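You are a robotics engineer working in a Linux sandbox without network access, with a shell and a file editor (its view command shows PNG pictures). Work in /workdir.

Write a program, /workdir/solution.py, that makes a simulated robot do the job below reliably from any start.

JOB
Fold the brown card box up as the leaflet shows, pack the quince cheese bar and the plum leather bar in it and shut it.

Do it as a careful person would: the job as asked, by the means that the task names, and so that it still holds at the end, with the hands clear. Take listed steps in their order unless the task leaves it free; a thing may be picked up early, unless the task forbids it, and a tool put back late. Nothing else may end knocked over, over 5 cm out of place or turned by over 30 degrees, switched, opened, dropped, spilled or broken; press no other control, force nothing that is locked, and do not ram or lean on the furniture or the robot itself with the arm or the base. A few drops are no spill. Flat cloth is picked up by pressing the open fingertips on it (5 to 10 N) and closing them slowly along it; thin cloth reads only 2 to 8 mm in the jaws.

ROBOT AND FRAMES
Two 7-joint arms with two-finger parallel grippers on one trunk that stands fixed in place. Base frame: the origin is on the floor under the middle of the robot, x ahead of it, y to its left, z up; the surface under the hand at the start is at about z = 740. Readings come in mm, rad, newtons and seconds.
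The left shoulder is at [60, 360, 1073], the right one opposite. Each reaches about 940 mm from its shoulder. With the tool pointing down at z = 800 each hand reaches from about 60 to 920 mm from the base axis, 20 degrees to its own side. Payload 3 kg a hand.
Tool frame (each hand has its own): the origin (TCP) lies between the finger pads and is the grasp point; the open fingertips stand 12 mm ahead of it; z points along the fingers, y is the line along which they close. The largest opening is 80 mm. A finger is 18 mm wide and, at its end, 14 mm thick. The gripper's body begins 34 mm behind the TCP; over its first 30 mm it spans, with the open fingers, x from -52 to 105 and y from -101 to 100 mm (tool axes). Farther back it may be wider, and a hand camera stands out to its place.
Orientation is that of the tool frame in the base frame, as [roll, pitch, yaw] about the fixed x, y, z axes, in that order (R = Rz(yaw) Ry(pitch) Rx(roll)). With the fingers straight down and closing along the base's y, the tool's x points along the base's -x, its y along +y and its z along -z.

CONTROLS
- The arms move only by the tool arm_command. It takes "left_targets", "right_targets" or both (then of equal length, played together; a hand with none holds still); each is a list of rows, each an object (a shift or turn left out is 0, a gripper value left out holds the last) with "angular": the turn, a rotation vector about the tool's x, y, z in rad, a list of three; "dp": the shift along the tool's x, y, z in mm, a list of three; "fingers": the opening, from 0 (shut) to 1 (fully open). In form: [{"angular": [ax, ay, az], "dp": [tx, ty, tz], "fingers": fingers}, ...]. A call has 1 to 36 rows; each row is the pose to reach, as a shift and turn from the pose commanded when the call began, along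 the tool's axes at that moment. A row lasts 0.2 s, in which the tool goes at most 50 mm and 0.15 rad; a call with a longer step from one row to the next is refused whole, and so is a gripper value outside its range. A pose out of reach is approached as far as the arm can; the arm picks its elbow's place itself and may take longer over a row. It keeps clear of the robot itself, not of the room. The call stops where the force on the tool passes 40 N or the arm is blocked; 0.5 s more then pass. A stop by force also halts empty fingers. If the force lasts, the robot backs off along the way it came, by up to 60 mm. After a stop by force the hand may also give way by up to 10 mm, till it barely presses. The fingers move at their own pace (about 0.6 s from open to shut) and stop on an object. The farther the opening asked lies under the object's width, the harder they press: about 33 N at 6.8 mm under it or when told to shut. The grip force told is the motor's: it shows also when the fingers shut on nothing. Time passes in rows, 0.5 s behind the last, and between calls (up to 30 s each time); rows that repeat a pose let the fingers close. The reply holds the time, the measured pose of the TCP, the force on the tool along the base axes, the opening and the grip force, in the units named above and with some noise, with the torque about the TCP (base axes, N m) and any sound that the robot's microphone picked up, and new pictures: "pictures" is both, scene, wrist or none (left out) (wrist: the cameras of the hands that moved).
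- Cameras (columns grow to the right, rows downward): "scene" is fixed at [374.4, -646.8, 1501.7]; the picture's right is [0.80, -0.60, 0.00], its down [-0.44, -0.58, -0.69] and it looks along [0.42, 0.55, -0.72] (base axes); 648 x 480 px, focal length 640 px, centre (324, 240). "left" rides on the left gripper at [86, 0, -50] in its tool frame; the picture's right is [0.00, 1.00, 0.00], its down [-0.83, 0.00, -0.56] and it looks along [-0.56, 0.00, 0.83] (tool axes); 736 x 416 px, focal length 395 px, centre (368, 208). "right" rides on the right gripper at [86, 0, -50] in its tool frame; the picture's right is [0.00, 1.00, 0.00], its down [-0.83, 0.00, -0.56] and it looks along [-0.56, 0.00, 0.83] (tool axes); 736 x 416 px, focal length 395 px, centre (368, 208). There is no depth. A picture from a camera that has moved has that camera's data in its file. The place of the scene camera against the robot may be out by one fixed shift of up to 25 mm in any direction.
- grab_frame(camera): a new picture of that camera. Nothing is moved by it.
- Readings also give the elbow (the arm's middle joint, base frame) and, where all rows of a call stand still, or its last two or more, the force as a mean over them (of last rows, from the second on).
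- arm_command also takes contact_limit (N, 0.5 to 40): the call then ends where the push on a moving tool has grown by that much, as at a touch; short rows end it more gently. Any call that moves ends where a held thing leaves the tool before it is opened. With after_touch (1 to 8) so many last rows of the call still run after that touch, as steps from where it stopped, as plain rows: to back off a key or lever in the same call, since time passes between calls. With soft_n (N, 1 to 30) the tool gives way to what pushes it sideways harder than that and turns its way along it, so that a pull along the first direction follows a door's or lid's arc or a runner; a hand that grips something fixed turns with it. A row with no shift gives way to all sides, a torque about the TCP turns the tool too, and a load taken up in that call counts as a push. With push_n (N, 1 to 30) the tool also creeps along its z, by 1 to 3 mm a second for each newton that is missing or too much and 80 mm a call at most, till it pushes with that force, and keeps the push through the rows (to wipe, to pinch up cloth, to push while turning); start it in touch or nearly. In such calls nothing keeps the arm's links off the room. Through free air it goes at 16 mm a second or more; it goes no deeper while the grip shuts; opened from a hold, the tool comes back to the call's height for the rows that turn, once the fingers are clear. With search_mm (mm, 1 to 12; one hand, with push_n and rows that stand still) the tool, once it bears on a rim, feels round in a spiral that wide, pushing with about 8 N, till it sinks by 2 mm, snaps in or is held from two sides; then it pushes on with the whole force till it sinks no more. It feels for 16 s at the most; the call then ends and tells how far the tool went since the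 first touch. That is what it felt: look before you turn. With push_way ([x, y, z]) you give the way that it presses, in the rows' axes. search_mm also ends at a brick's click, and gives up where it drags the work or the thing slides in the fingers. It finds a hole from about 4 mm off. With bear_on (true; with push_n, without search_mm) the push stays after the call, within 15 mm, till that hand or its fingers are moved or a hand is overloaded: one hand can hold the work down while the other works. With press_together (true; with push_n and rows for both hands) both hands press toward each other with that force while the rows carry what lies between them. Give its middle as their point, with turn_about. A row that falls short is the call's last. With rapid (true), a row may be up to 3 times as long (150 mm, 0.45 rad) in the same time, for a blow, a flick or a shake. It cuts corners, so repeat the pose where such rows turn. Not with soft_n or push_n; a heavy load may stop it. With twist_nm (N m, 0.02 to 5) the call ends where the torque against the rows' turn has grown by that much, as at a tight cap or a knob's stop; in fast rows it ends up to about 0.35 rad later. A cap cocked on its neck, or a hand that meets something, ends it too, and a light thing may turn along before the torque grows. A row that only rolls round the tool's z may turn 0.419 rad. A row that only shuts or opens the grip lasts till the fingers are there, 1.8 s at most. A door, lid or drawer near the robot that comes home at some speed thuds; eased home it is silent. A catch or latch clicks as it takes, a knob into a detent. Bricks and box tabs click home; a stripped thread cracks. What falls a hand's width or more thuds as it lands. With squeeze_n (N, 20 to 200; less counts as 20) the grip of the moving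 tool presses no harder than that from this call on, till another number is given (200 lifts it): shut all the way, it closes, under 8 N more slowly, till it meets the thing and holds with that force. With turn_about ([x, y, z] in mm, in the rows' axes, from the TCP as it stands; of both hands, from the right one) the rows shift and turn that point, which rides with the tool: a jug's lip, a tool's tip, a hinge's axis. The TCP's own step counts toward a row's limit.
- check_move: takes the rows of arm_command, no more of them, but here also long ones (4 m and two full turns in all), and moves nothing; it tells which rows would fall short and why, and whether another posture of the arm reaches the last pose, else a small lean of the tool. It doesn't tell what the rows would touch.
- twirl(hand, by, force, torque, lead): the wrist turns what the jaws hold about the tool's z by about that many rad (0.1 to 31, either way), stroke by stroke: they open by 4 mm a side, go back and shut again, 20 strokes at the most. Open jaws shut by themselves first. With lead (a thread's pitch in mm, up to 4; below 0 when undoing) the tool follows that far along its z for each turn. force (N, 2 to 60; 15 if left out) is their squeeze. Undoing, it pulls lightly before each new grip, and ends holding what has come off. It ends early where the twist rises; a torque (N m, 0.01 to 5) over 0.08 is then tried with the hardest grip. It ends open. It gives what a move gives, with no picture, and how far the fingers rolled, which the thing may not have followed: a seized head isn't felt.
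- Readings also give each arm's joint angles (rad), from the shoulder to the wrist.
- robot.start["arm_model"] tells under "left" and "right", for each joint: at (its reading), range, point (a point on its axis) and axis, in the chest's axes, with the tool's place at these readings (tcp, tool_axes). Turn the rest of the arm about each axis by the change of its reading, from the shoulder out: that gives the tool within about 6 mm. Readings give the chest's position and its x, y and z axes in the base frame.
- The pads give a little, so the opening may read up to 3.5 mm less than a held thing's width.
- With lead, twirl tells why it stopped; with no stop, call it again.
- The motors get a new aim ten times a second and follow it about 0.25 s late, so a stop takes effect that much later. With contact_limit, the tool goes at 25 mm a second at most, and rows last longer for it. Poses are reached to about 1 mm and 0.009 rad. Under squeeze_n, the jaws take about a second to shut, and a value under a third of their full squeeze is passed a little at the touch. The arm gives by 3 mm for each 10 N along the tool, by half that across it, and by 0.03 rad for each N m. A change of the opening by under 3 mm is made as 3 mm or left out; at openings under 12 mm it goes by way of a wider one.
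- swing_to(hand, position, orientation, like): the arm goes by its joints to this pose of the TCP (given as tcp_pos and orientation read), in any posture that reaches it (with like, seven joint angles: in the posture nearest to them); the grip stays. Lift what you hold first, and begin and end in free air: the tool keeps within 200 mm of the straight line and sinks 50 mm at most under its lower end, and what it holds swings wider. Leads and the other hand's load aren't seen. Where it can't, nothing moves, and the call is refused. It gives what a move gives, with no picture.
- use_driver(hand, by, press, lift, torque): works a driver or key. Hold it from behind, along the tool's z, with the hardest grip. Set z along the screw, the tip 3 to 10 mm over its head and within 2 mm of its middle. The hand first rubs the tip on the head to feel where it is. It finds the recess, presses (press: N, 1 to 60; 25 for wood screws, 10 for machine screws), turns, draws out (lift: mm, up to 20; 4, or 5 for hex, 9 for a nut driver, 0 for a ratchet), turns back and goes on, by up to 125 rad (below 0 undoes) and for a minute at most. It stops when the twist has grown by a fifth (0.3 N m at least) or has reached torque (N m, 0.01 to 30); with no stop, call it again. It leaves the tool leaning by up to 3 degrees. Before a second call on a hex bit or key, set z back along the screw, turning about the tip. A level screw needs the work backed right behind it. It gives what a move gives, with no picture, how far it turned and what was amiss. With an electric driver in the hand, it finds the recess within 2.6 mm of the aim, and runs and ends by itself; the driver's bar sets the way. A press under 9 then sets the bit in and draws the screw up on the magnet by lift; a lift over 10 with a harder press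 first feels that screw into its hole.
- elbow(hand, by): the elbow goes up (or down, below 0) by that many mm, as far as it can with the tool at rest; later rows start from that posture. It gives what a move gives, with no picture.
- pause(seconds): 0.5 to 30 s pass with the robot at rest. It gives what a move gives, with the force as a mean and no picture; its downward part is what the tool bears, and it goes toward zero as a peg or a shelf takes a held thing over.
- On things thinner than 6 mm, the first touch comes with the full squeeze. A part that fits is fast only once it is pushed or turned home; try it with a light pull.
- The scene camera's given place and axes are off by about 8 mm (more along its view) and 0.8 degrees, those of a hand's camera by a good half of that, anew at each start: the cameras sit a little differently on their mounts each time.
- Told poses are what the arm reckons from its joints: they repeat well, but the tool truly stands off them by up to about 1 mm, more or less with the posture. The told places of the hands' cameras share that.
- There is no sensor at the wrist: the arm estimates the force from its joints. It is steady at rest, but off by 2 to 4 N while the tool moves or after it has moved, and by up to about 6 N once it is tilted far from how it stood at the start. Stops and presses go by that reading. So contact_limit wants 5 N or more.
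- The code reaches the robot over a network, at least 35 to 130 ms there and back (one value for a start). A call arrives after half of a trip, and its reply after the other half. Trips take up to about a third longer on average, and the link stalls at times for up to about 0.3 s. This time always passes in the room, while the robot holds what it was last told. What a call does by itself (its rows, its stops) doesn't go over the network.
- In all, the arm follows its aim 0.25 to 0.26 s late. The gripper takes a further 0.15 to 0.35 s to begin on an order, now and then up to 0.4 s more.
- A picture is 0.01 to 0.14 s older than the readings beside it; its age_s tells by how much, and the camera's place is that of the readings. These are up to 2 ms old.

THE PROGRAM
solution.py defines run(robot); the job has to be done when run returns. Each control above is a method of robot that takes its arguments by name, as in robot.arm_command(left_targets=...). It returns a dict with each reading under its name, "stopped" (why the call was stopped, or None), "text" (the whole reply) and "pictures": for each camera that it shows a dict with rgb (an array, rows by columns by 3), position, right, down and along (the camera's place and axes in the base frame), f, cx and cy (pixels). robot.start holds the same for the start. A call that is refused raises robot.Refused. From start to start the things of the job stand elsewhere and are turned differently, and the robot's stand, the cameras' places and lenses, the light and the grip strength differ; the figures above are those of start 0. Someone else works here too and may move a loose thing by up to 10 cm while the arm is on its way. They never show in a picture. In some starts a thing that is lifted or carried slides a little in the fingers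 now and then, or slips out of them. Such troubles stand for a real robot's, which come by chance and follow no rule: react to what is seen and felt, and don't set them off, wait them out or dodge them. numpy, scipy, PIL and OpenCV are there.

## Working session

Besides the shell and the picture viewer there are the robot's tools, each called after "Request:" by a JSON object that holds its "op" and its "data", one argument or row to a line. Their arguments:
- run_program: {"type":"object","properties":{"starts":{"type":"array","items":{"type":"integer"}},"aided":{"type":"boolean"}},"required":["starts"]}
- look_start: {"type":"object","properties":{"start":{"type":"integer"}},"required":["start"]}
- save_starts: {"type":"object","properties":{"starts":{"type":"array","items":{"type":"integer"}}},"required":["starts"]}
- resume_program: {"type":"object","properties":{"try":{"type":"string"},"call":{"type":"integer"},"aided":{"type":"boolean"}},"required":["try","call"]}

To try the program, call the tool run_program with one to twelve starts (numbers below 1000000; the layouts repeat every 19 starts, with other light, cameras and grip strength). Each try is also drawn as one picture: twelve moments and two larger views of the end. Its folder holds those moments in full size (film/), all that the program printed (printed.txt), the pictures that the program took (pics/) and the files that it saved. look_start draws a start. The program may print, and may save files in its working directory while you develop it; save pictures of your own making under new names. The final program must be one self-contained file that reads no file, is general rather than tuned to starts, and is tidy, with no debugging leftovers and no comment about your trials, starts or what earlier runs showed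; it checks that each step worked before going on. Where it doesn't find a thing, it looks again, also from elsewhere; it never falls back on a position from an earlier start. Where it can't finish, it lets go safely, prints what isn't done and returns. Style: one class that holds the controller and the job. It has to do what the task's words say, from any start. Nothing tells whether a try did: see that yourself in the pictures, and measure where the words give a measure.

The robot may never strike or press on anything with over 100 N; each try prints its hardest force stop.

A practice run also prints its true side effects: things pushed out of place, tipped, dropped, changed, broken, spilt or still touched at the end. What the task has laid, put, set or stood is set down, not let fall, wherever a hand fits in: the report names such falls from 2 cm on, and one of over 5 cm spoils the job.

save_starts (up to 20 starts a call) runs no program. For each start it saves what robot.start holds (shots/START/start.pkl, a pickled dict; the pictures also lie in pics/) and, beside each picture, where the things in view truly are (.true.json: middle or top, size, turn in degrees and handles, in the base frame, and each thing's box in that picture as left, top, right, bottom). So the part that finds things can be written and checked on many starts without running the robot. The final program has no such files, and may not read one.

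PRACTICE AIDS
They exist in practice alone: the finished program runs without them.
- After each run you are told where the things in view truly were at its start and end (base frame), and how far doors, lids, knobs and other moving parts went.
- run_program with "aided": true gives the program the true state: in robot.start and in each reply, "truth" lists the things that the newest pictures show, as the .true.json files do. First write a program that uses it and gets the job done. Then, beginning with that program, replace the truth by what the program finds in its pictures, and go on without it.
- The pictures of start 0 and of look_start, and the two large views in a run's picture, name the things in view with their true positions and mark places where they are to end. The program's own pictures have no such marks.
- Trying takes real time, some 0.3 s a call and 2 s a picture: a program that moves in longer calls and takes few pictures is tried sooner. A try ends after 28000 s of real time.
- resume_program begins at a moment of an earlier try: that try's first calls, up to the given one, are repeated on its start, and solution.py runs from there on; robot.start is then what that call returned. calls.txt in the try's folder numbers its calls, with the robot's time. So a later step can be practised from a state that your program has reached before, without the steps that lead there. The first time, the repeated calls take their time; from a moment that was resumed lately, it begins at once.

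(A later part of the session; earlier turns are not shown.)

```bash
cd /workdir && cat src/f_pack.py src/z_run.py; cat build.sh; cat dev/hook.py
```

```text
    # ------------------------------------------------------------------ the bars

    def rake(self, bar):
        """Draws a bar that lies too far off for an upright grip toward the left arm, with a fingertip on it."""
        point = vec(bar['x'], bar['y'], 0)
        left_line = self.reach('left', point)
        hand = min(SIDE, key=lambda hand: np.linalg.norm(self.reach(hand, point)))
        line = self.reach(hand, point)
        tilt = np.interp(np.linalg.norm(line), (780, 815, 845, 865, 885), (0, 10, 20, 30, 38))
        turn = axes(unit(line) * sin(tilt) - Z * cos(tilt), vec(cos(15), -sin(15), 0))
        start = point - 4 * unit(line) + Z * (TABLE + 16.5 + abs(turn[2, :2]) @ (9, 14)) - 12 * turn[:, 2]
        end = start - unit(left_line) * (np.linalg.norm(left_line) - 725)
        self.rest(OTHER[hand])
        self.move(hand, *self.over(hand, (start + 50 * Z - 60 * unit(line), turn, 0), 170), (start + 10 * Z, turn, 0))
        self.move(hand, (start, turn, 0), (start, turn, 0), stride=5)
        self.move(hand, (end, turn, 0), stride=12)
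        self.move(hand, self.raised(hand, 50))
        bar['x'], bar['y'] = end[:2] + 12 * turn[:2, 2]

    def in_box(self, bar):
        """A bar's x and y in the box frame."""
        return (spin(Z, -self.state['yaw']) @ vec(bar['x'] - self.state['x'], bar['y'] - self.state['y'], 0))[:2]

    def carry_bar(self, name, goal, clear):
        """Takes a bar up by that much and sets it down where goal() tells."""
        hand, bar = 'left', self.bars[name]

        def pose(place, up, opening):
            level = 3 * (max(abs(self.in_box(place))) < 85)
            heading = wrap(place['yaw'] + 60, 180) - 60
            return vec(place['x'], place['y'], TABLE + level + 20 + up), spin(Z, heading) @ DOWN, opening

        def set_down(place):
            self.move(hand, *self.over(hand, pose(place, 8, 0), 20 + clear), pose(place, 0, 0), squeeze_n=20)
            self.move(hand, pose(place, 0, 55))
            self.move(hand, pose(place, 80, 55), squeeze_n=200)
            self.bars[name] = dict(place)

        wide = 58 if max(abs(self.in_box(bar))) < 85 else 70
        self.move(hand, *self.over(hand, pose(bar, 30, wide), 120), pose(bar, 0, wide))
        self.move(hand, pose(bar, 0, 0), squeeze_n=20)
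        if not 43 < self.opening(hand) < 53:
            raise Hitch(f'the {name} is not in the fingers')
        try:
            place = goal()
            self.move(hand, *self.over(hand, pose(place, clear - 3, 0), 20 + clear), squeeze_n=20)
            place = goal()
            if np.linalg.norm(self.reach(hand, (place['x'], place['y']))) > 785:
                raise Hitch(f'the place for the {name} is out of reach')
            set_down(place)
        except Hitch:
            self.bars[name] = dict(bar, x=self.aim[hand][0][0], y=self.aim[hand][0][1])
            if self.opening(hand) > 40 and self.reply[hand + '_finger_force'] > 8:
                set_down(bar)
            raise

    def put_bar(self, name, goal, slack, clear):
        """Brings a bar to where goal() tells, within this slack across and along it."""
        for _ in range(8):
            try:
                place, bar = goal(), self.find_bar(name)
                off = spin(Z, -place['yaw']) @ vec(bar['x'] - place['x'], bar['y'] - place['y'], 0)
                if (abs(off[1]) < slack and abs(off[0]) < 1.6 * slack and bar['misfit'] < 2.5
                        and abs(wrap(bar['yaw'] - place['yaw'], 180)) < slack):
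                    return
                if np.linalg.norm(self.reach('left', (bar['x'], bar['y']))) > 790:
                    self.rake(bar)
                else:
                    self.carry_bar(name, goal, clear)
            except Hitch as trouble:
                print(f'Moving the {name}:', trouble)
                self.withdraw()
        raise Stuck(f'the {name} is not in its place')

    def park_bars(self):
        """Lays the bars side by side beyond the room that the folding needs."""
        spots = [{'x': self.edge + inset, 'y': min(self.table_end - 68, 325), 'yaw': 90} for inset in (178, 263)]
        for name in BARS:
            if name not in self.bars:
                self.find_bar(name)
        names = sorted(BARS, key=lambda name: np.linalg.norm(self.reach('left', (self.bars[name]['x'], self.bars[name]['y']))))
        second = self.bars[names[1]]
        spots.sort(key=lambda spot: -math.hypot(spot['x'] - second['x'], spot['y'] - second['y']))
        for name, spot in zip(names, spots):
            self.put_bar(name, lambda: spot, 15, 26)

    def pack(self, name, x, place):
        def goal():
            self.look('right', 400)
            middle = self.at((x, -5, 0), -Z, Y)[0]
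            return {'x': middle[0], 'y': middle[1], 'yaw': self.state['yaw'] + 90}

        self.step('the box is not ready for packing', ('right', 400), lambda _: self.is_at(*place), place, None)
        self.put_bar(name, goal, 8, 62)

    # ------------------------------------------------------------------ shutting

    def shut(self):
        """The left hand swings the lid up; the right lowers it while the left turns the flap in."""
        back, lid, flap = (self.state.get(name, 0) for name in ('back', 'lid', 'flap'))
        flap = max(flap, 75 - back - lid)

        def on_flap(t, opening, out=0):
            angles = {'back': back + (90 - back) * min(1.15 * t, 1), 'lid': lid + (35 - lid) * t ** 3,
                      'flap': flap + (50 - flap) * t}
            return self.at((-30, -315.6 - out, 1.5), Y, -X, opening, 'flap', angles)

        def astride(gap):
            """One finger behind the back wall, the other on the lid, which is open by gap degrees."""
            along, up, closing = vec(cos(gap), sin(gap)), vec(-sin(gap), cos(gap)), vec(cos(25), sin(25))
            y, z = vec(-86.5, 49.7) + 56.9 * along + (1.5 + max(0, 14 * sin(gap - 25))) * up - 30 * closing
            return self.at((30, y, z), vec(0, sin(25), -cos(25)), -X, 60)

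        def guide(y, z):
            """The shut fingers' inner corner at this point."""
            return self.at((0, y + 9 * cos(10), z - 9 * sin(10)), vec(0, -sin(10), -cos(10)), Y, 0)

        def lower(gaps, enough):
            for gap in gaps:
                self.move('right', astride(gap), stride=2)
                if self.measured('right')[0][2] < astride(enough)[0][2]:
                    break

        self.move('left', *self.over('left', on_flap(0, 56, 55), 130 + 2 * back), on_flap(0, 56))
        self.pinch('left', on_flap(0, 0))
        self.move('left', *[on_flap(t, 0) for t in np.linspace(0, 1, 16)[1:]])
        self.check_pinch('left')
        self.state.update(back=86, lid=39, flap=52)
        self.look_unmoved('right', 235, slack=20)
        position, turn, _ = astride(55)
        self.move('right', *self.over('right', (position + vec(0, -60, 10), turn, 60), 140), astride(55))
        self.move('left', *[on_flap(1, 40)] * 3, on_flap(1, 40, 60))
        self.move('right', *[astride(gap) for gap in (50, 45, 40, 35, 30, 25, 21, 17)], stride=4)
        self.move('left', on_flap(1, 40, 120), *self.over('left', guide(150, 150), 150), guide(112, 72))
        self.move('left', guide(98, 70), guide(85, 62), guide(73, 57), stride=5)
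        lower((13, 10, 7, 4, 1), 9.5)
        self.move('left', guide(100, 62))
        lower((3, 0, -3), 1.5)
        self.move('left', guide(140, 80))
        self.move('right', (self.aim['right'][0] + vec(0, -100, 160), turn, None))
        self.state.update(back=88, lid=92, flap=87)

    def press_lid(self):
        self.press('left', self.at((0, 55, 49), -Z, Y, 50), 120)
        self.move('left', self.raised('left', 50))

    def lid_gap(self):
        return 180 - self.state.get('back', 0) - self.state.get('lid', 0)

    # ------------------------------------------------------------------ the job

    def step(self, lack, sight, done, place, action):
        """Looks, brings the box to the step's place and acts, till a look shows that the step is done."""
        hand, tries = sight[0], 4
        for _ in range(14):
            try:
                self.rest(OTHER[hand])
                if done(self.look(*sight)):
                    return
                if not tries:
                    break
                if self.is_at(*place):
                    tries -= 1
                    action()
                else:
                    self.bring(hand, *place)
            except Hitch as trouble:
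                print(f'While {lack}:', trouble)
                self.withdraw()
        raise Stuck(lack)

    def stand_up(self, hand, name, place):
        """Bends a side or wing at the table's edge and presses it over till it stays upright."""
        y, grip, narrowest, least = (0, 22, 24, 77) if name[0] == 'side' else (-232, 18, 13, 90)
        sight = hand, 190 - y, {name: range(0, 103, 3)}, 30 * name[1]
        self.step(f'a {name[0]} is not bent', sight, lambda _: self.state[name] > 40, place,
                  lambda: self.bend_up(hand, name, y, grip))
        self.step(f'a {name[0]} does not stand', sight, lambda _: self.state[name] > least, place,
                  lambda: self.press_over(hand, name, y, narrowest))

    def fold_tray(self):
        self.stand_up('right', ('side', -1), (87, -160, 0, 10))
        self.stand_up('right', ('side', 1), (87, -180, -180, 10))
        place = 66, -60, -180, 6
        for hand, e in (('right', 1), ('left', -1)):
            self.step('the ears are not folded in', (hand, 215), lambda view: not self.open_ears(view, e), place,
                      lambda: self.fold_ears(hand, e))
        self.step('the front wall is not raised', ('right', 240, {'front': range(0, 91, 3)}),
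                  lambda _: self.state['front'] > 19, (66, -60, -180, 4), lambda: self.lift('right', 'front', 78.5, 121.5, 58, 30))
        self.step('the front wall is not locked', ('right', 215, {'front': range(15, 94, 3)}),
                  lambda _: self.state['front'] > 80, (66, -60, -180, 12), self.roll_front)

    def fold_lid(self):
        sight, place = ('left', 330, {'back': range(0, 61, 3)}), (66, -60, -180, 20)
        self.step('the back wall is not raised', sight, lambda _: self.state['back'] > 14, place, self.crease_back)
        self.step('the lid does not lie flat', sight, lambda _: self.state['back'] < 3, place, self.lay_lid_down)
        self.step('the flap is not bent', ('left', 410, {'flap': range(0, 76, 3)}), lambda _: self.state['flap'] > 38,
                  (49, -125, -180, 4), lambda: self.lift('left', 'flap', 61, -321.6, 88, 50))
        self.stand_up('left', ('wing', 1), (87, -125, -180, 10))
        self.stand_up('right', ('wing', -1), (87, 80, 0, 10))

    def pack_and_shut(self):
        for name, x in zip(BARS, (-35, 35)):
            self.pack(name, x, (87, 80, 0, 20))
        loose = {'back': range(0, 91, 6), 'lid': range(0, 97, 6), 'flap': (47, 87)}
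        self.step('the box is not shut', ('left', 200, loose, -60, 340, True),
                  lambda _: self.lid_gap() < 7, (90, 190, 0, 12),
                  lambda: self.press_lid() if self.lid_gap() < 15 else self.shut())

    def find_everything(self):
        for _ in range(3):
            try:
                return self.survey()
            except Hitch as trouble:
                print('While looking round:', trouble)
        raise Stuck('the flat box cannot be found')

    def work(self):
        stages = [('finding the things', self.find_everything), ('making room', self.park_bars),
                  ('folding the tray', self.fold_tray), ('folding the lid', self.fold_lid),
                  ('packing and shutting', self.pack_and_shut)]
        try:
            while stages:
                stages[0][1]()
                stages.pop(0)
            print('The box is folded, packed and shut.')
        except (Stuck, Hitch) as trouble:
            print(f'Given up: {trouble}. Not done:', ', '.join(name for name, _ in stages))
            self.withdraw()
        for hand in SIDE:
            try:
                self.rest(hand)
            except Hitch as trouble:
                print('While clearing the hands,', trouble)


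def run(robot):
    BoxPacker(robot).work()
#!/bin/sh
# build.sh final | dev [extra files]
cd /workdir
if [ "$1" = final ]; then cat src/[a-f]_*.py src/z_run.py > solution.py; else shift; cat src/[a-f]_*.py dev/hook.py "$@" > solution.py; fi
python3 -c "import ast;ast.parse(open('/workdir/solution.py').read())" && wc -l solution.py


# ---- development only
import pickle, traceback
NAMES = {'front wall': 'front', 'wall top': 'top', 'inner wall': 'inner', 'back wall': 'back', 'lid': 'lid', 'lid flap': 'flap'}
for _w, _s in (('right', -1), ('left', 1)):
    NAMES.update({_w + ' side': ('side', _s), _w + ' lid wing': ('wing', _s), _w + ' front ear': ('ear', _s, 1), _w + ' back ear': ('ear', _s, -1)})
def short(k): return k if isinstance(k, str) else k[0][0] + ''.join('+' if v > 0 else '-' for v in k[1:])
class Spy:
    def __init__(s, robot):
        s.robot = robot; s.start = robot.start; s.Refused = robot.Refused; s.T = {}; s.n = 0; s.log = []; s.note(robot.start)
    def note(s, r):
        for t in r.get('truth') or []: s.T[t['name'].replace('brown card box ', '')] = t
    def __getattr__(s, name):
        def call(**kw):
            r = getattr(s.robot, name)(**kw); s.n += 1; s.note(r)
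            if name == 'grab_frame': return r
            for l in r['text'].split('\n'):
                if any(w in l for w in ('reach', 'heard', 'stopped')): s.say('  !! %d %s' % (s.n, l[:170]), True)
            s.say('    c%d t%.0f ' % (s.n, r['time_s']) + ' '.join('%s%s o%.1f F%s' % (h[0], np.round(r[h + '_tcp_pos']).astype(int).tolist(), r[h + '_opening'], np.round(r[h + '_ft_force']).astype(int).tolist()) for h in SIDE if h + '_targets' in kw)
                  + ' ' + ' '.join('%s=%.1f' % (short(NAMES[k]), t['now']) for k, t in s.T.items() if k in NAMES and abs(t['now']) > 1.5) + (' box%s' % (s.T['brown card box']['centre'] + [s.T['brown card box']['yaw']]) if 'brown card box' in s.T else ''))
            return r
        return call
    def say(s, text, loud=False):
        open('trace.txt', 'a').write(text + '\n')
        if loud: print(text)
class Dev(BoxPacker):
    HELP = False
    def truth(self):
        T = self.robot.T
        if 'brown card box' not in T: return None
        b = T['brown card box']; st = {'x': b['centre'][0], 'y': b['centre'][1], 'yaw': wrap(b['yaw'] - 180)}
        st.update({v: T[k]['now'] for k, v in NAMES.items() if k in T})
        return st
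    def picture(self, hand):
        view = super().picture(hand)
        self.robot.log.append({'n': self.robot.n, 'hand': hand, 'position': view['position'], 'state': dict(self.state), 'truth': self.truth(), 'warmth': dict(self.card_warmth), 'edge': (self.edge, self.table_end),
                               'reply': {k: v for k, v in self.reply.items() if k not in ('pictures', 'text', 'truth')}, 'bars': {n: self.robot.T.get(n) for n in BARS}, 'stack': [f.name for f in traceback.extract_stack()[-6:-1]]})
        return view
    def locate(self, view, loose):
        state, share = super().locate(view, loose)
        self.robot.log[-1].update(loose=loose, result=dict(state), share=share)
        t = self.truth()
        msg = '  look %d %s t%.0f sh%.2f (%.0f %.0f %.1f) ' % (self.robot.n, view['hand'][0], self.reply['time_s'], share, state['x'] - self.edge, state['y'], wrap(state['yaw'])) + ' '.join('%s=%.0f' % (short(k), state[k]) for k in loose)
        if t is None: self.robot.say(msg, share < .8); return state, share
        err = {k: wrap(state.get(k, 0) - t[k]) for k in ('x', 'y', 'yaw', *loose) if k in t}
        bad = share < .66 or any(abs(v) > (3.5 if k in ('x', 'y') else 2 if k == 'yaw' else 6) for k, v in err.items())
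        self.robot.say(msg + ' err ' + ' '.join('%s%.1f' % (short(k), v) for k, v in err.items()) + (' BAD' if bad else ''), bad)
        if bad and self.HELP:
            self.robot.say('     truth ' + ' '.join('%s=%.0f' % (short(k), v) for k, v in t.items() if abs(v) > 2))
            return {**state, **{k: (v if abs(v) > 3 or k in ('x', 'y', 'yaw') else 0) for k, v in t.items()}}, 1
        return state, share
    def ear_angle(self, view, ear):
        a = super().ear_angle(view, ear); t = self.truth()
        self.robot.log[-1].setdefault('ears', []).append(ear)
        if t is None or ear not in t: self.robot.say('  ear %s %.0f' % (short(ear), a)); return a
        self.robot.say('  ear %s %.0f true %.1f' % (short(ear), a, t[ear]), abs(a - t[ear]) > 4)
        return t[ear] if self.HELP else a
    def find_bar(self, name):
        bar = super().find_bar(name); t = self.robot.T.get(name)
        err = (bar['x'] - t['centre'][0], bar['y'] - t['centre'][1], wrap(bar['yaw'] - t['yaw'], 180)) if t else (0, 0, 0)
        self.robot.say('  bar %d %s (%.0f %.0f %.0f) misfit %.1f err %.1f %.1f %.1f' % (self.robot.n, name[0], bar['x'], bar['y'], bar['yaw'], bar['misfit'], *err), max(map(abs, err)) > 3.5)
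        return bar
    def survey(self):
        super().survey(); t = self.truth() or self.state
        self.robot.say('survey t%.0f edge %.0f end %.0f err %.1f %.1f %.1f' % (self.reply['time_s'], self.edge, self.table_end, *[wrap(self.state[k] - t[k]) for k in ('x', 'y', 'yaw')]), True)
    def step(self, lack, *a):
        n = self.robot.n
        super().step(lack, *a); t = self.truth() or self.state
        new = {k: round(v) for k, v in t.items() if k in PANELS}; old = getattr(self, 'shown', {}); self.shown = new
        self.robot.say('ok c%d t%.0f %s | ' % (self.robot.n, self.reply['time_s'], lack.replace(' is not', '').replace(' does not', '').replace('the ', '')) + ' '.join('%s=%d' % (short(k), v) for k, v in new.items() if abs(v - old.get(k, 0)) > 2), True)
        self.keep()
    def keep(self):
        pickle.dump(self.robot.log, open('log.pkl', 'wb'))
        self.marks = getattr(self, 'marks', {}); self.marks[self.robot.n] = {k: getattr(self, k) for k in ('state', 'card_warmth', 'edge', 'table_end', 'bars', 'aim')}
        self.marks[self.robot.n] = pickle.loads(pickle.dumps(self.marks[self.robot.n]))
        pickle.dump(self.marks, open('marks.pkl', 'wb'))
def run(robot):
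    j = Dev(Spy(robot))
    try: j.work()
    finally: j.keep()
```

```bash
cd /workdir && cat src/c_see.py src/d_find.py
```

```text
    # ------------------------------------------------------------------ seeing

    def picture(self, hand):
        return self.prepared(hand, self.robot.grab_frame(camera=hand)['pictures'][hand])

    def prepared(self, hand, shot):
        """A picture with its warmth (red against blue) and the part that no gripper hides."""
        rgb = cv2.GaussianBlur(np.asarray(shot['rgb'], np.float32), (0, 0), .7)
        view = dict(shot, hand=hand, rgb=rgb, warmth=(rgb[..., 0] - rgb[..., 2]) / (rgb.sum(2) + 25))
        rows, columns = np.indices(rgb.shape[:2])
        aside, opening = abs(columns - shot['cx']), self.reply[hand + '_opening']
        seen = (rows < 300) | (aside < 1.7 * opening - 30) | (aside > 2 * opening + 80 + (rows - 300))
        seen = seen.astype(np.float32)
        position, turn = self.measured(OTHER[hand])
        parts = [(0, 0, -10, 12), (0, 40, -15, 22), (0, -40, -15, 22), (86, 0, -55, 32), (45, 0, -80, 32)]
        parts += [(0, y, -70, 48) for y in (-70, -35, 0, 35, 70)] + [(0, 0, -z, 70) for z in (140, 200, 260)]
        for *centre, radius in parts:
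            pixel, depth = self.project(view, position + turn @ centre, depth=True)
            if depth > radius:
                cv2.circle(seen, tuple(map(int, pixel)), int(shot['f'] * radius / depth), 0, -1)
        view['seen'] = seen
        return view

    def camera(self, view, state=None):
        """Place and axes of a view's camera, corrected for how it really sits on its hand."""
        told = np.column_stack([view['right'], view['down'], view['along']])
        mount = vec(*[(state or self.state).get((view['hand'], k), 0) for k in range(6)])
        return view['position'] + told @ mount[:3], told @ spin(mount[3:], 1)

    def project(self, view, points, state=None, depth=False):
        position, turn = self.camera(view, state)
        local = (points - position) @ turn
        pixels = view['f'] * local[..., :2] / np.maximum(local[..., 2:], 20) + (view['cx'] - .5, view['cy'] - .5)
        return (pixels, local[..., 2]) if depth else pixels

    def on_level(self, view, pixels, height):
        """The points at this height over the table that these pixels show."""
        position, turn = self.camera(view)
        flat = (np.asarray(pixels, float) - (view['cx'] - .5, view['cy'] - .5)) / view['f']
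        rays = np.concatenate([flat, np.ones_like(flat[..., :1])], -1) @ turn.T
        return position + rays * (TABLE + height - position[2]) / rays[..., 2:]

    def from_above(self, view, image, xs, ys, height):
        """The image redrawn on a level grid."""
        grid = np.stack(np.meshgrid(xs, ys, [TABLE + height], indexing='ij'), -1)[:, :, 0]
        return sample(image, self.project(view, grid))

    def card(self, view):
        """From 0 where there is no card to 1 where there is."""
        return np.clip((view['warmth'] - self.card_warmth[view['hand']]) / .05 + 1.7, 0, 1).astype(np.float32)

    def faces(self, state):
        """The outlines of the card's lower face, its middle and its upper face."""
        return [np.c_[PANELS[name][3], np.full(len(PANELS[name][3]), z)] @ turn.T + shift
                for name, (turn, shift) in unfold(state).items() for z in (0, 1.5, 3)]

    def silhouette(self, view, state):
        mask = np.zeros(view['seen'].shape, np.float32)
        faces = self.faces(state)
        pixels = np.round(16 * self.project(view, np.concatenate(faces), state)).astype(np.int32)
        for face in np.split(pixels, np.cumsum([len(face) for face in faces])[:-1]):
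            cv2.fillPoly(mask, [face], 1, shift=4)
        return mask

    def contour(self, view, state):
        """The rim samples that lie on the silhouette: panel numbers, flat points, outward normals."""
        mask = self.silhouette(view, state)
        low, high, ahead = (self.project(view, carried(state, RIM_PANEL, RIM_POINT + step), state)
                            for step in (0, 3 * Z, RIM_WAY))
        along = ahead - low
        length = np.linalg.norm(along, axis=1, keepdims=True)
        found = []
        for sign in (-1, 1):
            normal = sign * along[:, ::-1] * (1, -1) / np.maximum(length, 1e-6)
            upper = (((high - low) * normal).sum(1) > 0)[:, None]
            line = np.where(upper, high, low)[:, None] + normal[:, None] * vec(2, 4, 6, -4)[:, None]
            keep = (sample(mask, line[:, :3]).max(1) < .3) & (sample(view['seen'], line).min(1) > .99)
            keep &= length[:, 0] > .25
            found.append((RIM_PANEL[keep], (RIM_POINT + upper * 3 * Z)[keep], normal[keep]))
        return [np.concatenate(part) for part in zip(*found)]

    def edge_offsets(self, view, pixels, normals, reach):
        """How far out from each pixel the card ends; nan where it does not within reach."""
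        steps = np.arange(-reach - 3, reach + 4)
        line = pixels[:, None] + normals[:, None] * steps[:, None]
        card, seen = sample(self.card(view), line), sample(view['seen'], line)
        drop = card[:, :-6] + card[:, 1:-5] + card[:, 2:-4] - card[:, 4:-2] - card[:, 5:-1] - card[:, 6:]
        drop *= (seen[:, :-6] > .99) & (seen[:, 6:] > .99)
        best = (drop * (1 - .5 * (steps[3:-3] / (reach + 1)) ** 2)).argmax(1)
        rows = np.arange(len(best))
        near = card[rows[:, None], best[:, None] + np.arange(1, 6)]
        return np.where(drop[rows, best] > 1.8, steps[best + 3] + near.sum(1) - 2.5, np.nan)

    def fit(self, views, state, spread, reaches=(16, 10, 6, 4, 3, 3)):
        """Draws the model's silhouette onto the card's edges; gives it with the share that fits.

        spread names the values that may change, each with how far it is likely to be off.
        """
        start, state, share = state, dict(state), 0
        prior = np.diag(1 / vec(*spread.values()) ** 2)
        for reach in reaches:
            slopes, offsets = [], []
            for view in views:
                numbers, points, normals = self.contour(view, state)
                if len(numbers) < 25:
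                    return state, 0
                trials = [state] + [{**state, key: state.get(key, 0) + .1} for key in spread]
                pixels, *nudged = [self.project(view, carried(t, numbers, points), t) for t in trials]
                slopes.append(np.column_stack([((p - pixels) * normals).sum(1) / .1 for p in nudged]))
                offsets.append(self.edge_offsets(view, pixels, normals, reach))
            slopes, offsets = np.concatenate(slopes), np.concatenate(offsets)
            found = np.isfinite(offsets)
            slopes, offsets = slopes[found], offsets[found]
            drift = vec(*[state.get(key, 0) - start.get(key, 0) for key in spread])
            change = np.zeros(len(spread))
            for scale in (reach, reach / 2, reach / 4):
                weights = .3 / (1 + ((offsets - slopes @ change) / scale) ** 2) ** 2
                change = np.linalg.solve((slopes.T * weights) @ slopes + prior,
                                         (slopes.T * weights) @ offsets - prior @ drift)
            state.update({key: state.get(key, 0) + step for key, step in zip(spread, change)})
            share = (abs(offsets - slopes @ change) < 1.5).sum() / len(found)
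        return state, share

    def search(self, view, state):
        """The place and turn at which the box, folded as it is, covers the most card in the view."""
        cell, half = 4, 90
        xs, ys = np.arange(0, 1500, cell), np.arange(-1000, 800, cell)
        votes = self.from_above(view, (2 * self.card(view) - 1) * view['seen'], xs, ys, 3)
        votes[xs > 1100] = 0
        eye = self.camera(view)[0]
        best = -np.inf, state
        for yaw in range(0, 360, 3):
            shape = np.zeros((2 * half + 1, 2 * half + 1), np.float32)
            for face in self.faces({**state, 'yaw': yaw})[2::3]:
                level = eye + (face - eye) * (TABLE + 3 - eye[2]) / np.minimum(face[:, 2:] - eye[2], -50)
                corners = (level[:, 1::-1] - (state['y'], state['x'])) / cell + half
                cv2.fillPoly(shape, [np.round(corners).astype(np.int32)], 1)
            _, score, _, (column, row) = cv2.minMaxLoc(cv2.matchTemplate(votes, shape, cv2.TM_CCORR))
            if score > best[0]:
                best = score, {**state, 'x': float(xs[row + half]), 'y': float(ys[column + half]), 'yaw': yaw}
        return best[1]

    def sweep(self, view, state, loose):
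        """The state with those of these creases' angles that cover the most card."""
        votes = (2 * self.card(view) - 1) * view['seen']
        return max((state | dict(zip(loose, angles)) for angles in itertools.product(*loose.values())),
                   key=lambda trial: float((self.silhouette(view, trial) * votes).sum()))

    def locate(self, view, loose):
        """The state that fits the view best, with the share of the outline that fits.

        loose names the creases whose angles are open, each with the angles to try.
        """
        def settle(state):
            spread = {'x': 8, 'y': 8, 'yaw': 3} | {name: 1.5 for name in PANELS if state.get(name, 0) > 5}
            state = self.fit([view], state, spread | dict.fromkeys(loose, 1.5), (16, 10, 6))[0]
            return self.fit([view], self.sweep(view, state, loose), spread | dict.fromkeys(loose, 8), (8, 5, 4, 3, 3))

        found = settle(self.state)
        if found[1] < .8:
            found = max(found, settle(self.search(view, self.state)), key=lambda pair: pair[1])
        return found

    def look(self, hand, back, loose=None, across=0, height=230, aside=False):
        """Finds the box with the camera standing `back` from its middle: on that hand's side, or on the robot's."""
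        for _ in range(6):
            side, other = (self.near_side() * X, Y) if aside else (self.own_end(hand) * Y, X)
            position, turn, _ = self.at(side * (back - 86) + other * across + Z * (height - 12), -Z, side)
            line = self.reach(hand, position)
            self.hover(hand, position - unit(line) * max(0, np.linalg.norm(line) - 770), turn[:, 0])
            view = self.picture(hand)
            state, share = self.locate(view, loose or {})
            moved = math.hypot(state['x'] - self.state['x'], state['y'] - self.state['y'])
            moved += 3 * abs(wrap(state['yaw'] - self.state['yaw']))
            if share > .65:
                self.state = state
                if moved < 30:
                    return view
            else:
                height, back = min(height + 60, 380), back + 50
        raise Stuck('the box cannot be made out')

    def ear_angle(self, view, ear):
        """An ear stands against other card, so its angle is read from the shading at its cut rim."""
        grey = np.log(view['rgb'].sum(2) + 25)
        rim = RIM_PANEL == list(PANELS).index(ear)
        rim &= (abs(RIM_POINT[:, 0]) > 100) & (abs(RIM_POINT[:, 1]) > 95)

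        def contrast(angle):
            pixels, ahead = (self.project(view, carried(self.state | {ear: angle}, RIM_PANEL[rim],
                                                        RIM_POINT[rim] + 1.5 * Z + step)) for step in (0, RIM_WAY[rim]))
            along = (ahead - pixels) / np.linalg.norm(ahead - pixels, axis=1, keepdims=True)
            line = pixels[:, None] + (along[:, ::-1] * (1, -1))[:, None] * np.arange(-4, 5)[:, None]
            steps = abs(np.diff(sample(grey, line), axis=1)).sum(1)
            return np.sqrt(steps * sample(view['seen'], line).min(1)).mean()

        return max(np.arange(0, 120.), key=contrast)

    def survey(self):
        """Finds the flat blank and the table's edges; the blank's views also calibrate both cameras."""
        self.rest('left')
        self.hover('right', vec(540, -280, TABLE + 330), -X)
        views = [self.picture('right')]
        middle = self.on_level(views[0], (views[0]['cx'], views[0]['cy']), 0)
        self.state = self.search(views[0], {'x': middle[0], 'y': middle[1]})
        y = min(max(self.state['y'], -350), -80)
        for hand, position, side in (('right', (670, y + 130), Y), ('right', (670, y - 250), -Y),
                                     ('left', (660, y + 190), Y), ('left', (560, y + 170), -X)):
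            if hand == 'left':
                self.rest('right')
            self.hover(hand, vec(*position, TABLE + 290), side)
            views.append(self.picture(hand))
        spread = {'x': 20, 'y': 20, 'yaw': 5} | {(hand, k): 4 if k < 3 else .5 for hand in SIDE for k in range(6)}
        state = self.fit(views, self.state, spread, (24, 20, 16, 10, 6))[0]
        for hand in SIDE:
            self.card_warmth[hand] = np.median(np.concatenate(
                [view['warmth'][self.silhouette(view, state) * view['seen'] > 0] for view in views if view['hand'] == hand]))
        self.state = self.fit(views, state, spread, (10, 6, 4, 3, 3))[0]
        if min(self.fit([view], self.state, {'x': 1e-3}, (3,))[1] for view in views) < .7:
            raise Hitch('the views of the blank do not agree')
        self.hover('left', vec(580, 230, TABLE + 330), -X)
        views.append(self.picture('left'))
        self.edge = self.table_edge(views[1:4], np.arange(700, 400., -1), np.arange(-600, 200., 4), 0)
        self.table_end = self.table_edge(views[-1:], np.arange(self.edge + 20, self.edge + 330, 4), np.arange(250, 650.), 1)
        for name in BARS:
            sightings = [bar for view in views if (bar := self.spot_bar(view, name))]
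            if sightings:
                self.bars[name] = min(sightings, key=lambda bar: bar['misfit'])

    def table_edge(self, views, xs, ys, axis):
        """Where the blue top ends, going along the grid's xs (axis 0) or ys (axis 1)."""
        votes = 0
        for view in views:
            clear = view['seen'] * (1 - cv2.dilate(self.silhouette(view, self.state), np.ones((9, 9))))
            blue = (view['warmth'] < self.card_warmth[view['hand']] - .165).astype(np.float32)
            clear, blue = (np.moveaxis(self.from_above(view, image, xs, ys, 0), axis, 0) for image in (clear, blue))
            votes = votes + (clear[:-8] * clear[8:] * blue[:-8] * (1 - blue[8:])).sum(1)
        return float((xs, ys)[axis][4 + np.convolve(votes, np.ones(7), 'same').argmax()])

    def spot_bar(self, view, name):
        """Fits a bar's outline to the patch of its colour; misfit tells how well, in pixels."""
        red, green, blue = np.moveaxis(view['rgb'], 2, 0)
        if name == BARS[0]:
            colour = (view['warmth'] > self.card_warmth[view['hand']] + .055) & (green > .68 * red)
        else:
            colour = (red + blue) / 2 - green > .05 * (red + green + blue + 25)
        colour = cv2.morphologyEx((colour & (view['seen'] > 0)).astype(np.uint8), cv2.MORPH_OPEN, np.ones((3, 3)))
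        colour = cv2.morphologyEx(colour, cv2.MORPH_CLOSE, np.ones((7, 7)))
        ways = vec(*[(cos(a), sin(a)) for a in range(0, 360, 5)])
        corners = vec(*[(x, y, z) for x in (-54, 54) for y in (-23, 23) for z in (1.5, 18.5)])
        found = []
        for outline in cv2.findContours(colour, cv2.RETR_EXTERNAL, cv2.CHAIN_APPROX_NONE)[0]:
            hull = cv2.convexHull(outline)[:, 0]
            (x, y), size, yaw = cv2.minAreaRect(self.on_level(view, hull, 12)[:, :2].astype(np.float32))
            if not (1500 < size[0] * size[1] < 14000 and self.edge < x < self.edge + 520 and y < self.table_end):
                continue

            def misses(bar):
                pixels = self.project(view, corners @ spin(Z, bar[2]).T + vec(bar[0], bar[1], TABLE + 1))
                return (pixels @ ways.T).max(0) - (hull @ ways.T).max(0) - .5

            result = least_squares(misses, (x, y, yaw + 90 * (size[1] > size[0])), loss='soft_l1')
            found.append(dict(zip(('x', 'y', 'yaw'), result.x), misfit=result.fun.std()))
        return min(found, key=lambda bar: bar['misfit'], default=None)

    def find_bar(self, name):
        """Looks at a bar from close by, searching the table where it is not at its last place."""
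        places = [(self.edge + dx, y) for y in (250, 50, -150) for dx in (100, 300)]
        for _ in range(10):
            last = self.bars.pop(name, None)
            if not last and not places:
                break
            target = vec(*((last['x'], last['y']) if last else places.pop(0)), 0)
            hand = 'left' if np.linalg.norm(self.reach('left', target)) < 900 else 'right'
            line = self.reach(hand, target)
            if SIDE[hand] * (target[1] - self.aim[OTHER[hand]][0][1]) < 280:
                self.rest(OTHER[hand])
            back = max(50 if last else 90, np.linalg.norm(line) - 750)
            self.hover(hand, target - unit(line) * back + Z * (TABLE + (210 if last else 320)), -line)
            bar = self.spot_bar(self.picture(hand), name)
            if bar:
                self.bars[name] = bar
                if math.dist(target[:2], (bar['x'], bar['y'])) < (50 if bar['misfit'] < 2.5 else 15):
                    return bar
        raise Stuck(f'the {name} cannot be found')
```

```bash
cd /workdir && cat dev/x2.py; cat dev/mk.py; cat dev/ed.py; ls dev runs | tail -80; grep -n "pin_sides" -A14 src_041/e_fold.py | head -60
```

```text
def run(robot):
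    j = resumed(robot); say = j.robot.say
    j.robot.say = lambda t, loud=False: say(re.sub(r' e[-+]-=\S+', '', t), True)
    try:
        j.look('right', 215, {'front': range(15, 94, 3)})
        j.roll_front()
    except Hitch as e: print(e)
    finally: j.keep()
"""mk.py RUN:MARK ... -> dev/_marks.py with the controller's memory at these marks"""
import sys,pickle,base64,glob
M=[]
for a in sys.argv[1:]:
    run,n=a.split(':'); d=f'/workdir/runs/{run.replace("_","_start")}'
    m=pickle.load(open(d+'/marks.pkl','rb'))[int(n)]
    t=[float(l.split()[1]) for l in open(d+'/calls.txt') if l.split()[0]==n][0]
    M.append((t,m)); print(a,t)
open('/workdir/dev/_marks.py','w').write(f'''
import base64
MARKS = pickle.loads(base64.b64decode({base64.b64encode(pickle.dumps(M))!r}))
def resumed(robot):
    j = Dev(Spy(robot))
    m = min(MARKS, key=lambda m: abs(m[0] - robot.start['time_s']) + sum(np.linalg.norm(m[1]['aim'][h][0] - j.aim[h][0]) for h in SIDE))[1]
    for k in ('state', 'card_warmth', 'edge', 'table_end', 'bars'): setattr(j, k, m[k])
    return j
''')
def sub(p,a,b):
    p=p if '/' in p else 'src/'+{'a':'a_head','b':'b_move','c':'c_see','d':'d_find','e':'e_fold','f':'f_pack'}[p]+'.py'
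    s=open(p).read()
    if a not in s: print('MISSING in',p,':',a[:70]); return
    if s.count(a)>1: print('MULTI',s.count(a),p,a[:70])
    open(p,'w').write(s.replace(a,b))
def between(p,a,b,new):
    p=p if '/' in p else 'src/'+{'a':'a_head','b':'b_move','c':'c_see','d':'d_find','e':'e_fold','f':'f_pack'}[p]+'.py'
    s=open(p).read(); i=s.index(a); k=s.index(b,i) if b else len(s); open(p,'w').write(s[:i]+new+s[k:])
e1.py
e2.py
e3.py
e4.py
ed.py
edges.py
geo.py
hook.py
job.py
kin.py
lay.py
lid.py
lv.py
mk.py
mont.py
rect.py
t1.py
vt.py
x1.py
x2.py

runs:
002_start8
003_start8
004_start5
005_start5
006_start5
007_start5
008_start5
009_start5
010_start8
011_start14
012_start14
013_start14
014_start14
015_start14
016_start14
017_start14
017_start16
017_start7
018_start14
019_start14
020_start14
021_start14
022_start14
023_start14
024_start14
025_start14
026_start14
027_start14
028_start14
029_start14
030_start14
031_start14
032_start14
033_start14
034_start14
035_start14
036_start14
037_start14
037_start2
037_start9
038_start14
038_start2
038_start9
039_start17
040_start17
041_start13
041_start14
041_start3
041_start9
042_start0
042_start13
042_start14
042_start15
042_start17
042_start3
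042_start6
042_start7
043_start13
175:    def pin_sides(self, hand):
176-        """Presses on the back ears and draws them together, which sets the sides upright."""
177-        def pose(z, opening):
178-            return self.at((0, -87, z), vec(0, sin(17), -cos(17)), -Y, opening)
179-
180-        self.look_unmoved(hand)
181-        self.move(hand, *self.over(hand, pose(60, 80), 100))
182-        self.move(hand, pose(52, 80), pose(44, 80), stride=4)
183-        self.move(hand, pose(42, 74), pose(40, 68), pose(38, 63), pose(36, 60), pose(35, 60), pose(35, 60), stride=4)
184-        self.state.update({('side', s): 90 for s in (-1, 1)})
185-
186-    def roll_front(self):
187-        """Pushes the front wall up, rolls it over the ears and squeezes it till its tabs click in."""
188-        hand = 'right'
189-
--
211:        self.pin_sides('left')
212-        self.look_unmoved(hand)
213-        start = max(self.state['front'], 22)
214-        self.move(hand, *self.over(hand, on_front(start - 3, 125), 120))
215-        self.move(hand, knuckle(vec(86.5 + 125 * cos(start), 85 * sin(start))),
216-                  *[on_front(angle) for angle in np.linspace(start, 90, 9)])
217-        for stage in (((10, 36), (20, 36), (30, 36), (45, 36), (60, 37), (70, 38), (80, 34), (90, 34)),
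218-                      ((100, 35), (110, 37), (120, 39), (130, 42), (140, 44), (148, 44)), ((157, 40), (165, 38))):
219-            self.move(hand, *[on_inner(*point) for point in stage], stride=8)
220-        for lean, opening in ((0, 18), (4, 16), (8, 14), (12, 12), (6, 11), (0, 10)) * 2:
221-            self.move(hand, squeeze(lean, opening))
222-            if lean == 0 and self.opening(hand) < 10.5:
223-                break
224-        self.move(hand, squeeze(0, 10, 10))
225-        self.move(hand, (*squeeze(0, 10)[:2], 40))
```

View /workdir/start0/pics/000_scene.png

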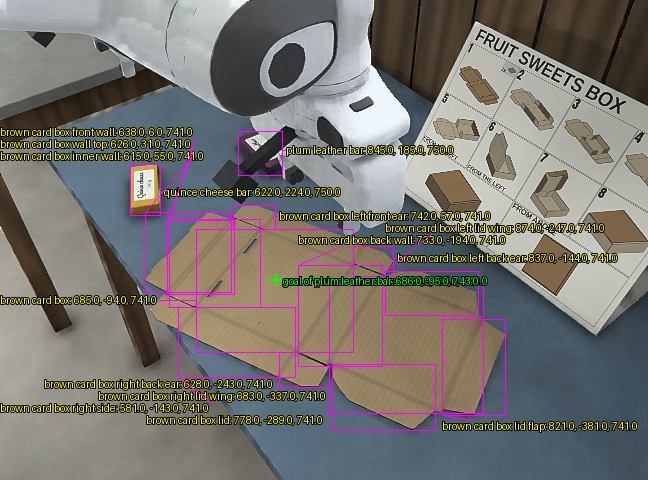

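```bash
cd /workdir && head -c 5000 runs/016_start14/printed.txt; echo ------; cat runs/043_start13/printed.txt | head -60
```

```text
free t=40 box 623 -114 742 -178 0 | LS=1.0 RS=50.8 | l[-84.3 537.1 247.9] F[-1.  -1.5 -2. ] r[-164.2  -58.2  100.5] F[ 2.1 -1.6  0.7]
hold t=45 box 623 -114 741 -178 0 | LS=1.0 RS=50.8 | l[25.3 64.7  5.5] F[-7.8  2.2 15.6] r[-164.4  -58.3  100.7] F[ 2.3 -2.   2.1]
to 115 t=48 box 627 -114 741 -177 0 | FW=0.6 LS=1.0 RS=102.7 | l[26.9 64.6  5.5] F[-1.9  2.  14.5] r[-92.8 -65.8  37.2] F[-3.  -3.   1.4]
   rest t=50 box 627 -114 741 -177 0 | FW=0.6 LS=1.0 RS=53.7 | r[-142.4  -64.9   30.2] F[ 1.5 -1.3 -0.3]
to 135 t=53 box 627 -114 741 -176 0 | FW=0.6 LS=1.0 RS=124.0 | l[27.  64.6  5.5] F[-1.3  1.5 14.3] r[-80.5 -64.8  33.2] F[-1.9 -0.3  7.1]
   rest t=55 box 627 -114 741 -176 0 | FW=0.6 LS=1.0 RS=63.5 | r[-141.7  -64.9   30.5] F[ 0.6 -2.6  1.4]
to 155 t=57 box 627 -114 741 -176 0 | LS=1.0 RBE=-8.4 RFE=-8.4 RS=139.1 | l[27.  64.6  5.5] F[-1.   1.3 14. ] r[-73.1 -64.5  25.7] F[-3.5 -1.4 11.6]
   rest t=60 box 627 -114 741 -176 0 | LS=1.0 RFE=-0.6 RS=71.6 | r[-142.   -65.3   30.5] F[ 5.  -0.9 -0.4]
to 170 t=62 box 627 -114 741 -176 0 | LS=1.0 RBE=-23.7 RFE=-23.8 RS=145.9 | l[27.  64.5  5.5] F[-0.3  1.1 13.7] r[-69.5 -64.8  20.5] F[-5.7 -0.5 22.7]
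   rest t=65 box 627 -114 741 -176 0 | LS=1.0 RBE=-10.8 RFE=-10.8 RS=78.1 | r[-142.1  -64.9   30.8] F[ 3.2 -1.4 -0.3]
to 180 t=68 box 627 -114 741 -176 0 | LS=1.0 RBE=-48.5 RFE=-48.6 RS=153.2 | l[27.1 64.6  5.5] F[-0.2  0.8 13.8] r[-67.6 -65.1  16.3] F[-3.2  0.1 25.3]
   rest t=71 box 627 -114 741 -176 0 | LS=1.0 RBE=-30.1 RFE=-27.9 RS=84.2 | r[-142.2  -65.    30.6] F[ 3.7 -0.6  1. ]
10s t=81 box 627 -114 741 -177 0 | LS=1.0 RBE=-30.1 RFE=-27.9 RS=84.2 | l[27.1 64.5  5.5] F[-1.1  1.6 14.3] r[-142.2  -65.1   30.5] F[ 3.6 -0.7  0.9]
------
    c1 t317 r[630, -188, 970] o80.0 F[0, 0, -1] e++=83.8 front=28.7 e-+=83.4 s+=79.5 s-=79.5 box[633.0, -60.0, 742.0, 0.0]
  look 2 r t317 sh0.92 (62 -60 179.5) front=28 err x-1.9 y-0.2 yaw-0.5 front-0.5
    c3 t320 l[633, 69, 971] o79.8 F[-1, 2, 0] e++=83.8 front=28.7 e-+=83.4 s+=79.5 s-=79.5 box[633.0, -60.0, 742.0, 0.0]
  look 4 l t320 sh0.94 (63 -60 179.5)  err x-1.4 y-0.2 yaw-0.5
    c5 t323 l[632, 14, 764] o19.9 F[0, 0, 1] e++=83.8 front=28.7 e-+=83.4 s+=79.5 s-=79.5 box[633.0, -60.0, 742.0, 0.0]
    c6 t324 l[636, 14, 761] o19.9 F[-3, 4, 17] e++=83.8 front=28.7 e-+=83.4 s+=81.9 s-=77.5 box[633.0, -60.0, 741.0, 0.0]
  look 7 r t324 sh0.94 (62 -60 179.5)  err x-1.5 y-0.3 yaw-0.5
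    c8 t329 r[629, -301, 791] o50.0 F[1, 0, -1] e++=83.8 front=28.7 e-+=83.4 s+=82.0 s-=77.8 box[633.0, -60.0, 741.0, 0.0]
    c9 t331 r[630, -189, 828] o49.8 F[2, -3, 0] inner=4.7 top=5.6 e++=88.6 front=84.8 e-+=88.2 s+=82.3 s-=78.2 box[633.0, -60.0, 743.0, 0.0]
    c10 t334 r[632, -134, 803] o43.0 F[-1, -9, 10] inner=17.7 top=58.1 e++=123.1 front=93.5 e-+=112.3 s+=82.1 s-=81.0 box[633.0, -60.0, 741.0, 0.0]
  !! 11 stopped in row 4 (right hand): the force on the tool passed its limit at 55 N (the readings are from after the stop); the commanded pose is now the measured one
    c11 t335 r[635, -131, 802] o41.8 F[3, -1, 3] inner=35.8 top=51.9 e++=102.8 front=91.6 e-+=101.9 s+=83.2 s-=82.7 box[636.0, -58.0, 741.0, -1.0]
the right hand was stopped: stopped in row 4 (right hand): the force on the tool passed its limit at 55 N (the readings are from after the stop); the commanded pose is now the measured one
```

```bash
cd /workdir && awk '/ c4[0-9] /,/ c62 /' runs/042_start13/trace.txt | cut -c1-220; echo; awk '/ c15[0-9] /,/ c178 /' runs/042_start15/trace.txt | cut -c1-250
```

```text
    c41 t83 l[539, 421, 1000] o79.8 F[0, 0, 1]  box[701.0, -147.0, 741.0, -174.0]
    c42 t85 r[681, -254, 969] o80.0 F[0, -1, 0]  box[701.0, -147.0, 741.0, -174.0]
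  look 43 r t85 sh0.95 (130 -148 6.2) s-=0 err x-1.8 y-1.3 yaw0.2 s-0.4
    c44 t87 r[702, -178, 761] o80.0 F[1, -1, -1]  box[701.0, -147.0, 741.0, -174.0]
    c45 t89 r[702, -178, 755] o80.0 F[-5, -4, 14]  box[701.0, -147.0, 741.0, -174.0]
    c46 t91 r[652, -191, 755] o79.6 F[4, -1, 12]  box[664.0, -153.0, 741.0, -177.0]
    c47 t92 r[648, -192, 778] o80.0 F[0, -1, 0]  box[663.0, -153.0, 742.0, -177.0]
    c48 t94 r[626, -264, 970] o80.0 F[1, 0, -1]  box[663.0, -153.0, 742.0, -177.0]
  look 49 r t94 sh0.92 (92 -155 3.0) s-=1 err x-1.7 y-1.5 yaw0.0 s-1.1
    c50 t100 r[539, -162, 753] o50.0 F[0, 0, -3]  box[663.0, -153.0, 742.0, -177.0]
    c51 t101 r[539, -161, 753] o2.7 F[2, 1, 0] s-=18 box[665.0, -153.0, 741.0, -177.0]
    c52 t105 r[581, -158, 779] o2.7 F[1, -1, 7] s-=102 box[665.0, -153.0, 741.0, -177.0]
    c53 t108 r[543, -162, 818] o60.1 F[0, -1, -2] s-=50 box[663.0, -154.0, 742.0, -177.0]
    c54 t110 r[636, -260, 970] o80.0 F[0, -1, -1] s-=50 box[663.0, -154.0, 742.0, -177.0]
  look 55 r t110 sh0.93 (93 -155 2.7) s-=50 err x-1.3 y-1.1 yaw-0.3 s-0.1
ok c55 t110 a side bent | s-=50
  look 56 r t110 sh0.93 (93 -155 2.7) s-=50 err x-1.3 y-1.1 yaw-0.3 s-0.2
    c57 t113 r[574, -159, 768] o80.0 F[-1, -1, 0] s-=50 box[663.0, -154.0, 742.0, -177.0]
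    c58 t117 r[606, -156, 765] o24.1 F[-8, -2, 20] s-=135 box[665.0, -153.0, 741.0, -177.0]
    c59 t124  e--=-2 s-=135 e-+=-2 box[666.0, -153.0, 741.0, -177.0]
    c60 t126 r[579, -159, 823] o67.8 F[0, -1, 0] s-=79 box[669.0, -153.0, 742.0, -177.0]
    c61 t128 r[637, -261, 970] o79.8 F[-1, 0, 0] s-=79 box[669.0, -153.0, 742.0, -177.0]
  look 62 r t128 sh0.92 (99 -155 2.7) s-=79 err x-1.5 y-1.6 yaw-0.3 s-0.2
ok c62 t128 a side stand | s-=79

    c150 t316 r[496, -175, 760] o20.3 F[2, -1, 2] e--=83 s-=81 e-+=83 front=28 e+-=84 s+=80 e++=84 box[587.0, -60.0, 742.0, 0.0]
    c151 t321 r[484, -180, 884] o36.2 F[1, 1, 0] e--=83 s-=81 e-+=83 front=28 e+-=84 s+=80 e++=84 box[587.0, -60.0, 742.0, 0.0]
    c152 t323 r[586, -212, 970] o80.0 F[0, 1, 0] e--=83 s-=81 e-+=83 front=28 e+-=84 s+=80 e++=84 box[587.0, -60.0, 742.0, 0.0]
  look 153 r t323 sh0.91 (66 -58 179.9) front=28 err x-0.1 y2.5 yaw-0.1 front-0.7
ok c153 t323 front wall raised | front=28
    c154 t325 r[587, -187, 970] o80.0 F[1, 0, 2] e--=83 s-=81 e-+=83 front=28 e+-=84 s+=80 e++=84 box[587.0, -60.0, 742.0, 0.0]
  look 155 r t325 sh0.90 (66 -57 179.9) front=27 err x-0.1 y2.9 yaw-0.1 front-0.8
    c156 t328 l[589, 72, 971] o80.0 F[0, 0, 0] e--=83 s-=81 e-+=83 front=28 e+-=84 s+=80 e++=84 box[587.0, -60.0, 742.0, 0.0]
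  look 157 l t328 sh0.95 (66 -59 -180.0)  err x-0.3 y1.3 yaw0.0
    c158 t330 l[586, 32, 811] o80.0 F[2, 1, 0] e--=83 s-=81 e-+=83 front=28 e+-=84 s+=80 e++=84 box[587.0, -60.0, 742.0, 0.0]
    c159 t331 l[587, 32, 800] o79.0 F[0, 0, 10] e--=83 s-=81 e-+=83 front=28 e+-=84 s+=83 e++=84 box[587.0, -60.0, 741.0, 0.0]
    c160 t333 l[587, 31, 792] o59.8 F[0, 1, 11] e--=85 s-=91 e-+=84 front=17 e+-=86 s+=91 e++=84 box[587.0, -60.0, 741.0, 0.0]
  look 161 r t333 sh0.90 (66 -58 179.7)  err x-0.1 y1.6 yaw-0.3
    c162 t337 r[586, -304, 780] o50.0 F[0, 1, 0] e--=85 s-=91 e-+=84 front=17 e+-=86 s+=91 e++=85 box[587.0, -60.0, 742.0, 0.0]
    c163 t340 r[587, -187, 828] o50.0 F[0, 1, 1] e--=86 s-=91 e-+=84 front=17 e+-=86 s+=91 e++=85 box[587.0, -59.0, 741.0, 0.0]
    c164 t343 r[586, -129, 797] o43.0 F[1, 1, 2] e--=86 s-=91 e-+=84 front=18 e+-=86 s+=91 e++=86 box[587.0, -59.0, 741.0, 0.0]
    c165 t345 r[586, -131, 766] o33.0 F[2, 2, 2] e--=86 s-=91 e-+=84 front=18 e+-=86 s+=91 e++=86 box[587.0, -59.0, 741.0, 0.0]
    c166 t346 r[586, -136, 766] o19.0 F[2, 2, 0] e--=86 s-=91 e-+=85 front=18 e+-=86 s+=91 e++=86 box[587.0, -59.0, 741.0, 0.0]
    c167 t347 r[586, -137, 766] o0.0 F[2, 2, 0] e--=86 s-=91 e-+=85 front=19 e+-=86 s+=91 e++=87 box[587.0, -59.0, 741.0, 0.0]
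    c168 t348 r[586, -141, 767] o40.0 F[2, 3, 0] e--=86 s-=91 e-+=85 front=19 e+-=86 s+=91 e++=87 box[587.0, -59.0, 741.0, 0.0]
    c169 t349 r[586, -141, 826] o40.0 F[1, 3, 0] e--=86 s-=91 e-+=85 front=19 e+-=86 s+=92 e++=87 box[587.0, -59.0, 741.0, 0.0]
    c170 t350 r[586, -141, 811] o0.0 F[1, 0, 1] e--=86 s-=91 e-+=85 front=20 e+-=86 s+=92 e++=87 box[587.0, -59.0, 741.0, 0.0]
    c171 t352 r[586, -141, 799] o0.0 F[0, 0, 1] e--=86 s-=91 e-+=85 front=20 e+-=86 s+=92 e++=88 box[587.0, -59.0, 741.0, 0.0]
    c172 t353 r[586, -141, 797] o0.0 F[1, 1, 2] e--=85 s-=91 e-+=85 front=20 e+-=86 s+=92 e++=88 box[587.0, -59.0, 741.0, 0.0]
    c173 t354 r[586, -141, 795] o0.0 F[1, 2, 2] e--=85 s-=91 e-+=85 front=20 e+-=86 s+=92 e++=88 box[587.0, -59.0, 741.0, 0.0]
    c174 t355 r[586, -141, 827] o0.0 F[2, 0, 1] e--=85 s-=91 e-+=85 front=20 e+-=86 s+=92 e++=88 box[587.0, -59.0, 741.0, 0.0]
    c175 t356 r[636, -141, 810] o0.0 F[1, 2, 3] e--=85 s-=91 e-+=86 front=20 e+-=86 s+=92 e++=88 box[587.0, -59.0, 741.0, 0.0]
    c176 t358 r[637, -142, 799] o0.0 F[0, 1, 3] e--=85 s-=91 e-+=86 front=20 e+-=86 s+=92 e++=88 box[587.0, -59.0, 741.0, 0.0]
    c177 t359 r[637, -142, 799] o0.0 F[-2, 0, 8] e--=85 s-=91 e-+=86 front=20 e+-=86 s+=92 e++=88 box[587.0, -59.0, 741.0, 0.0]
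    c178 t360 r[637, -142, 799] o0.0 F[-4, -1, 13] e--=85 s-=91 e-+=86 front=20 e+-=86 s+=92 e++=88 box[587.0, -59.0, 741.0, 0.0]
```

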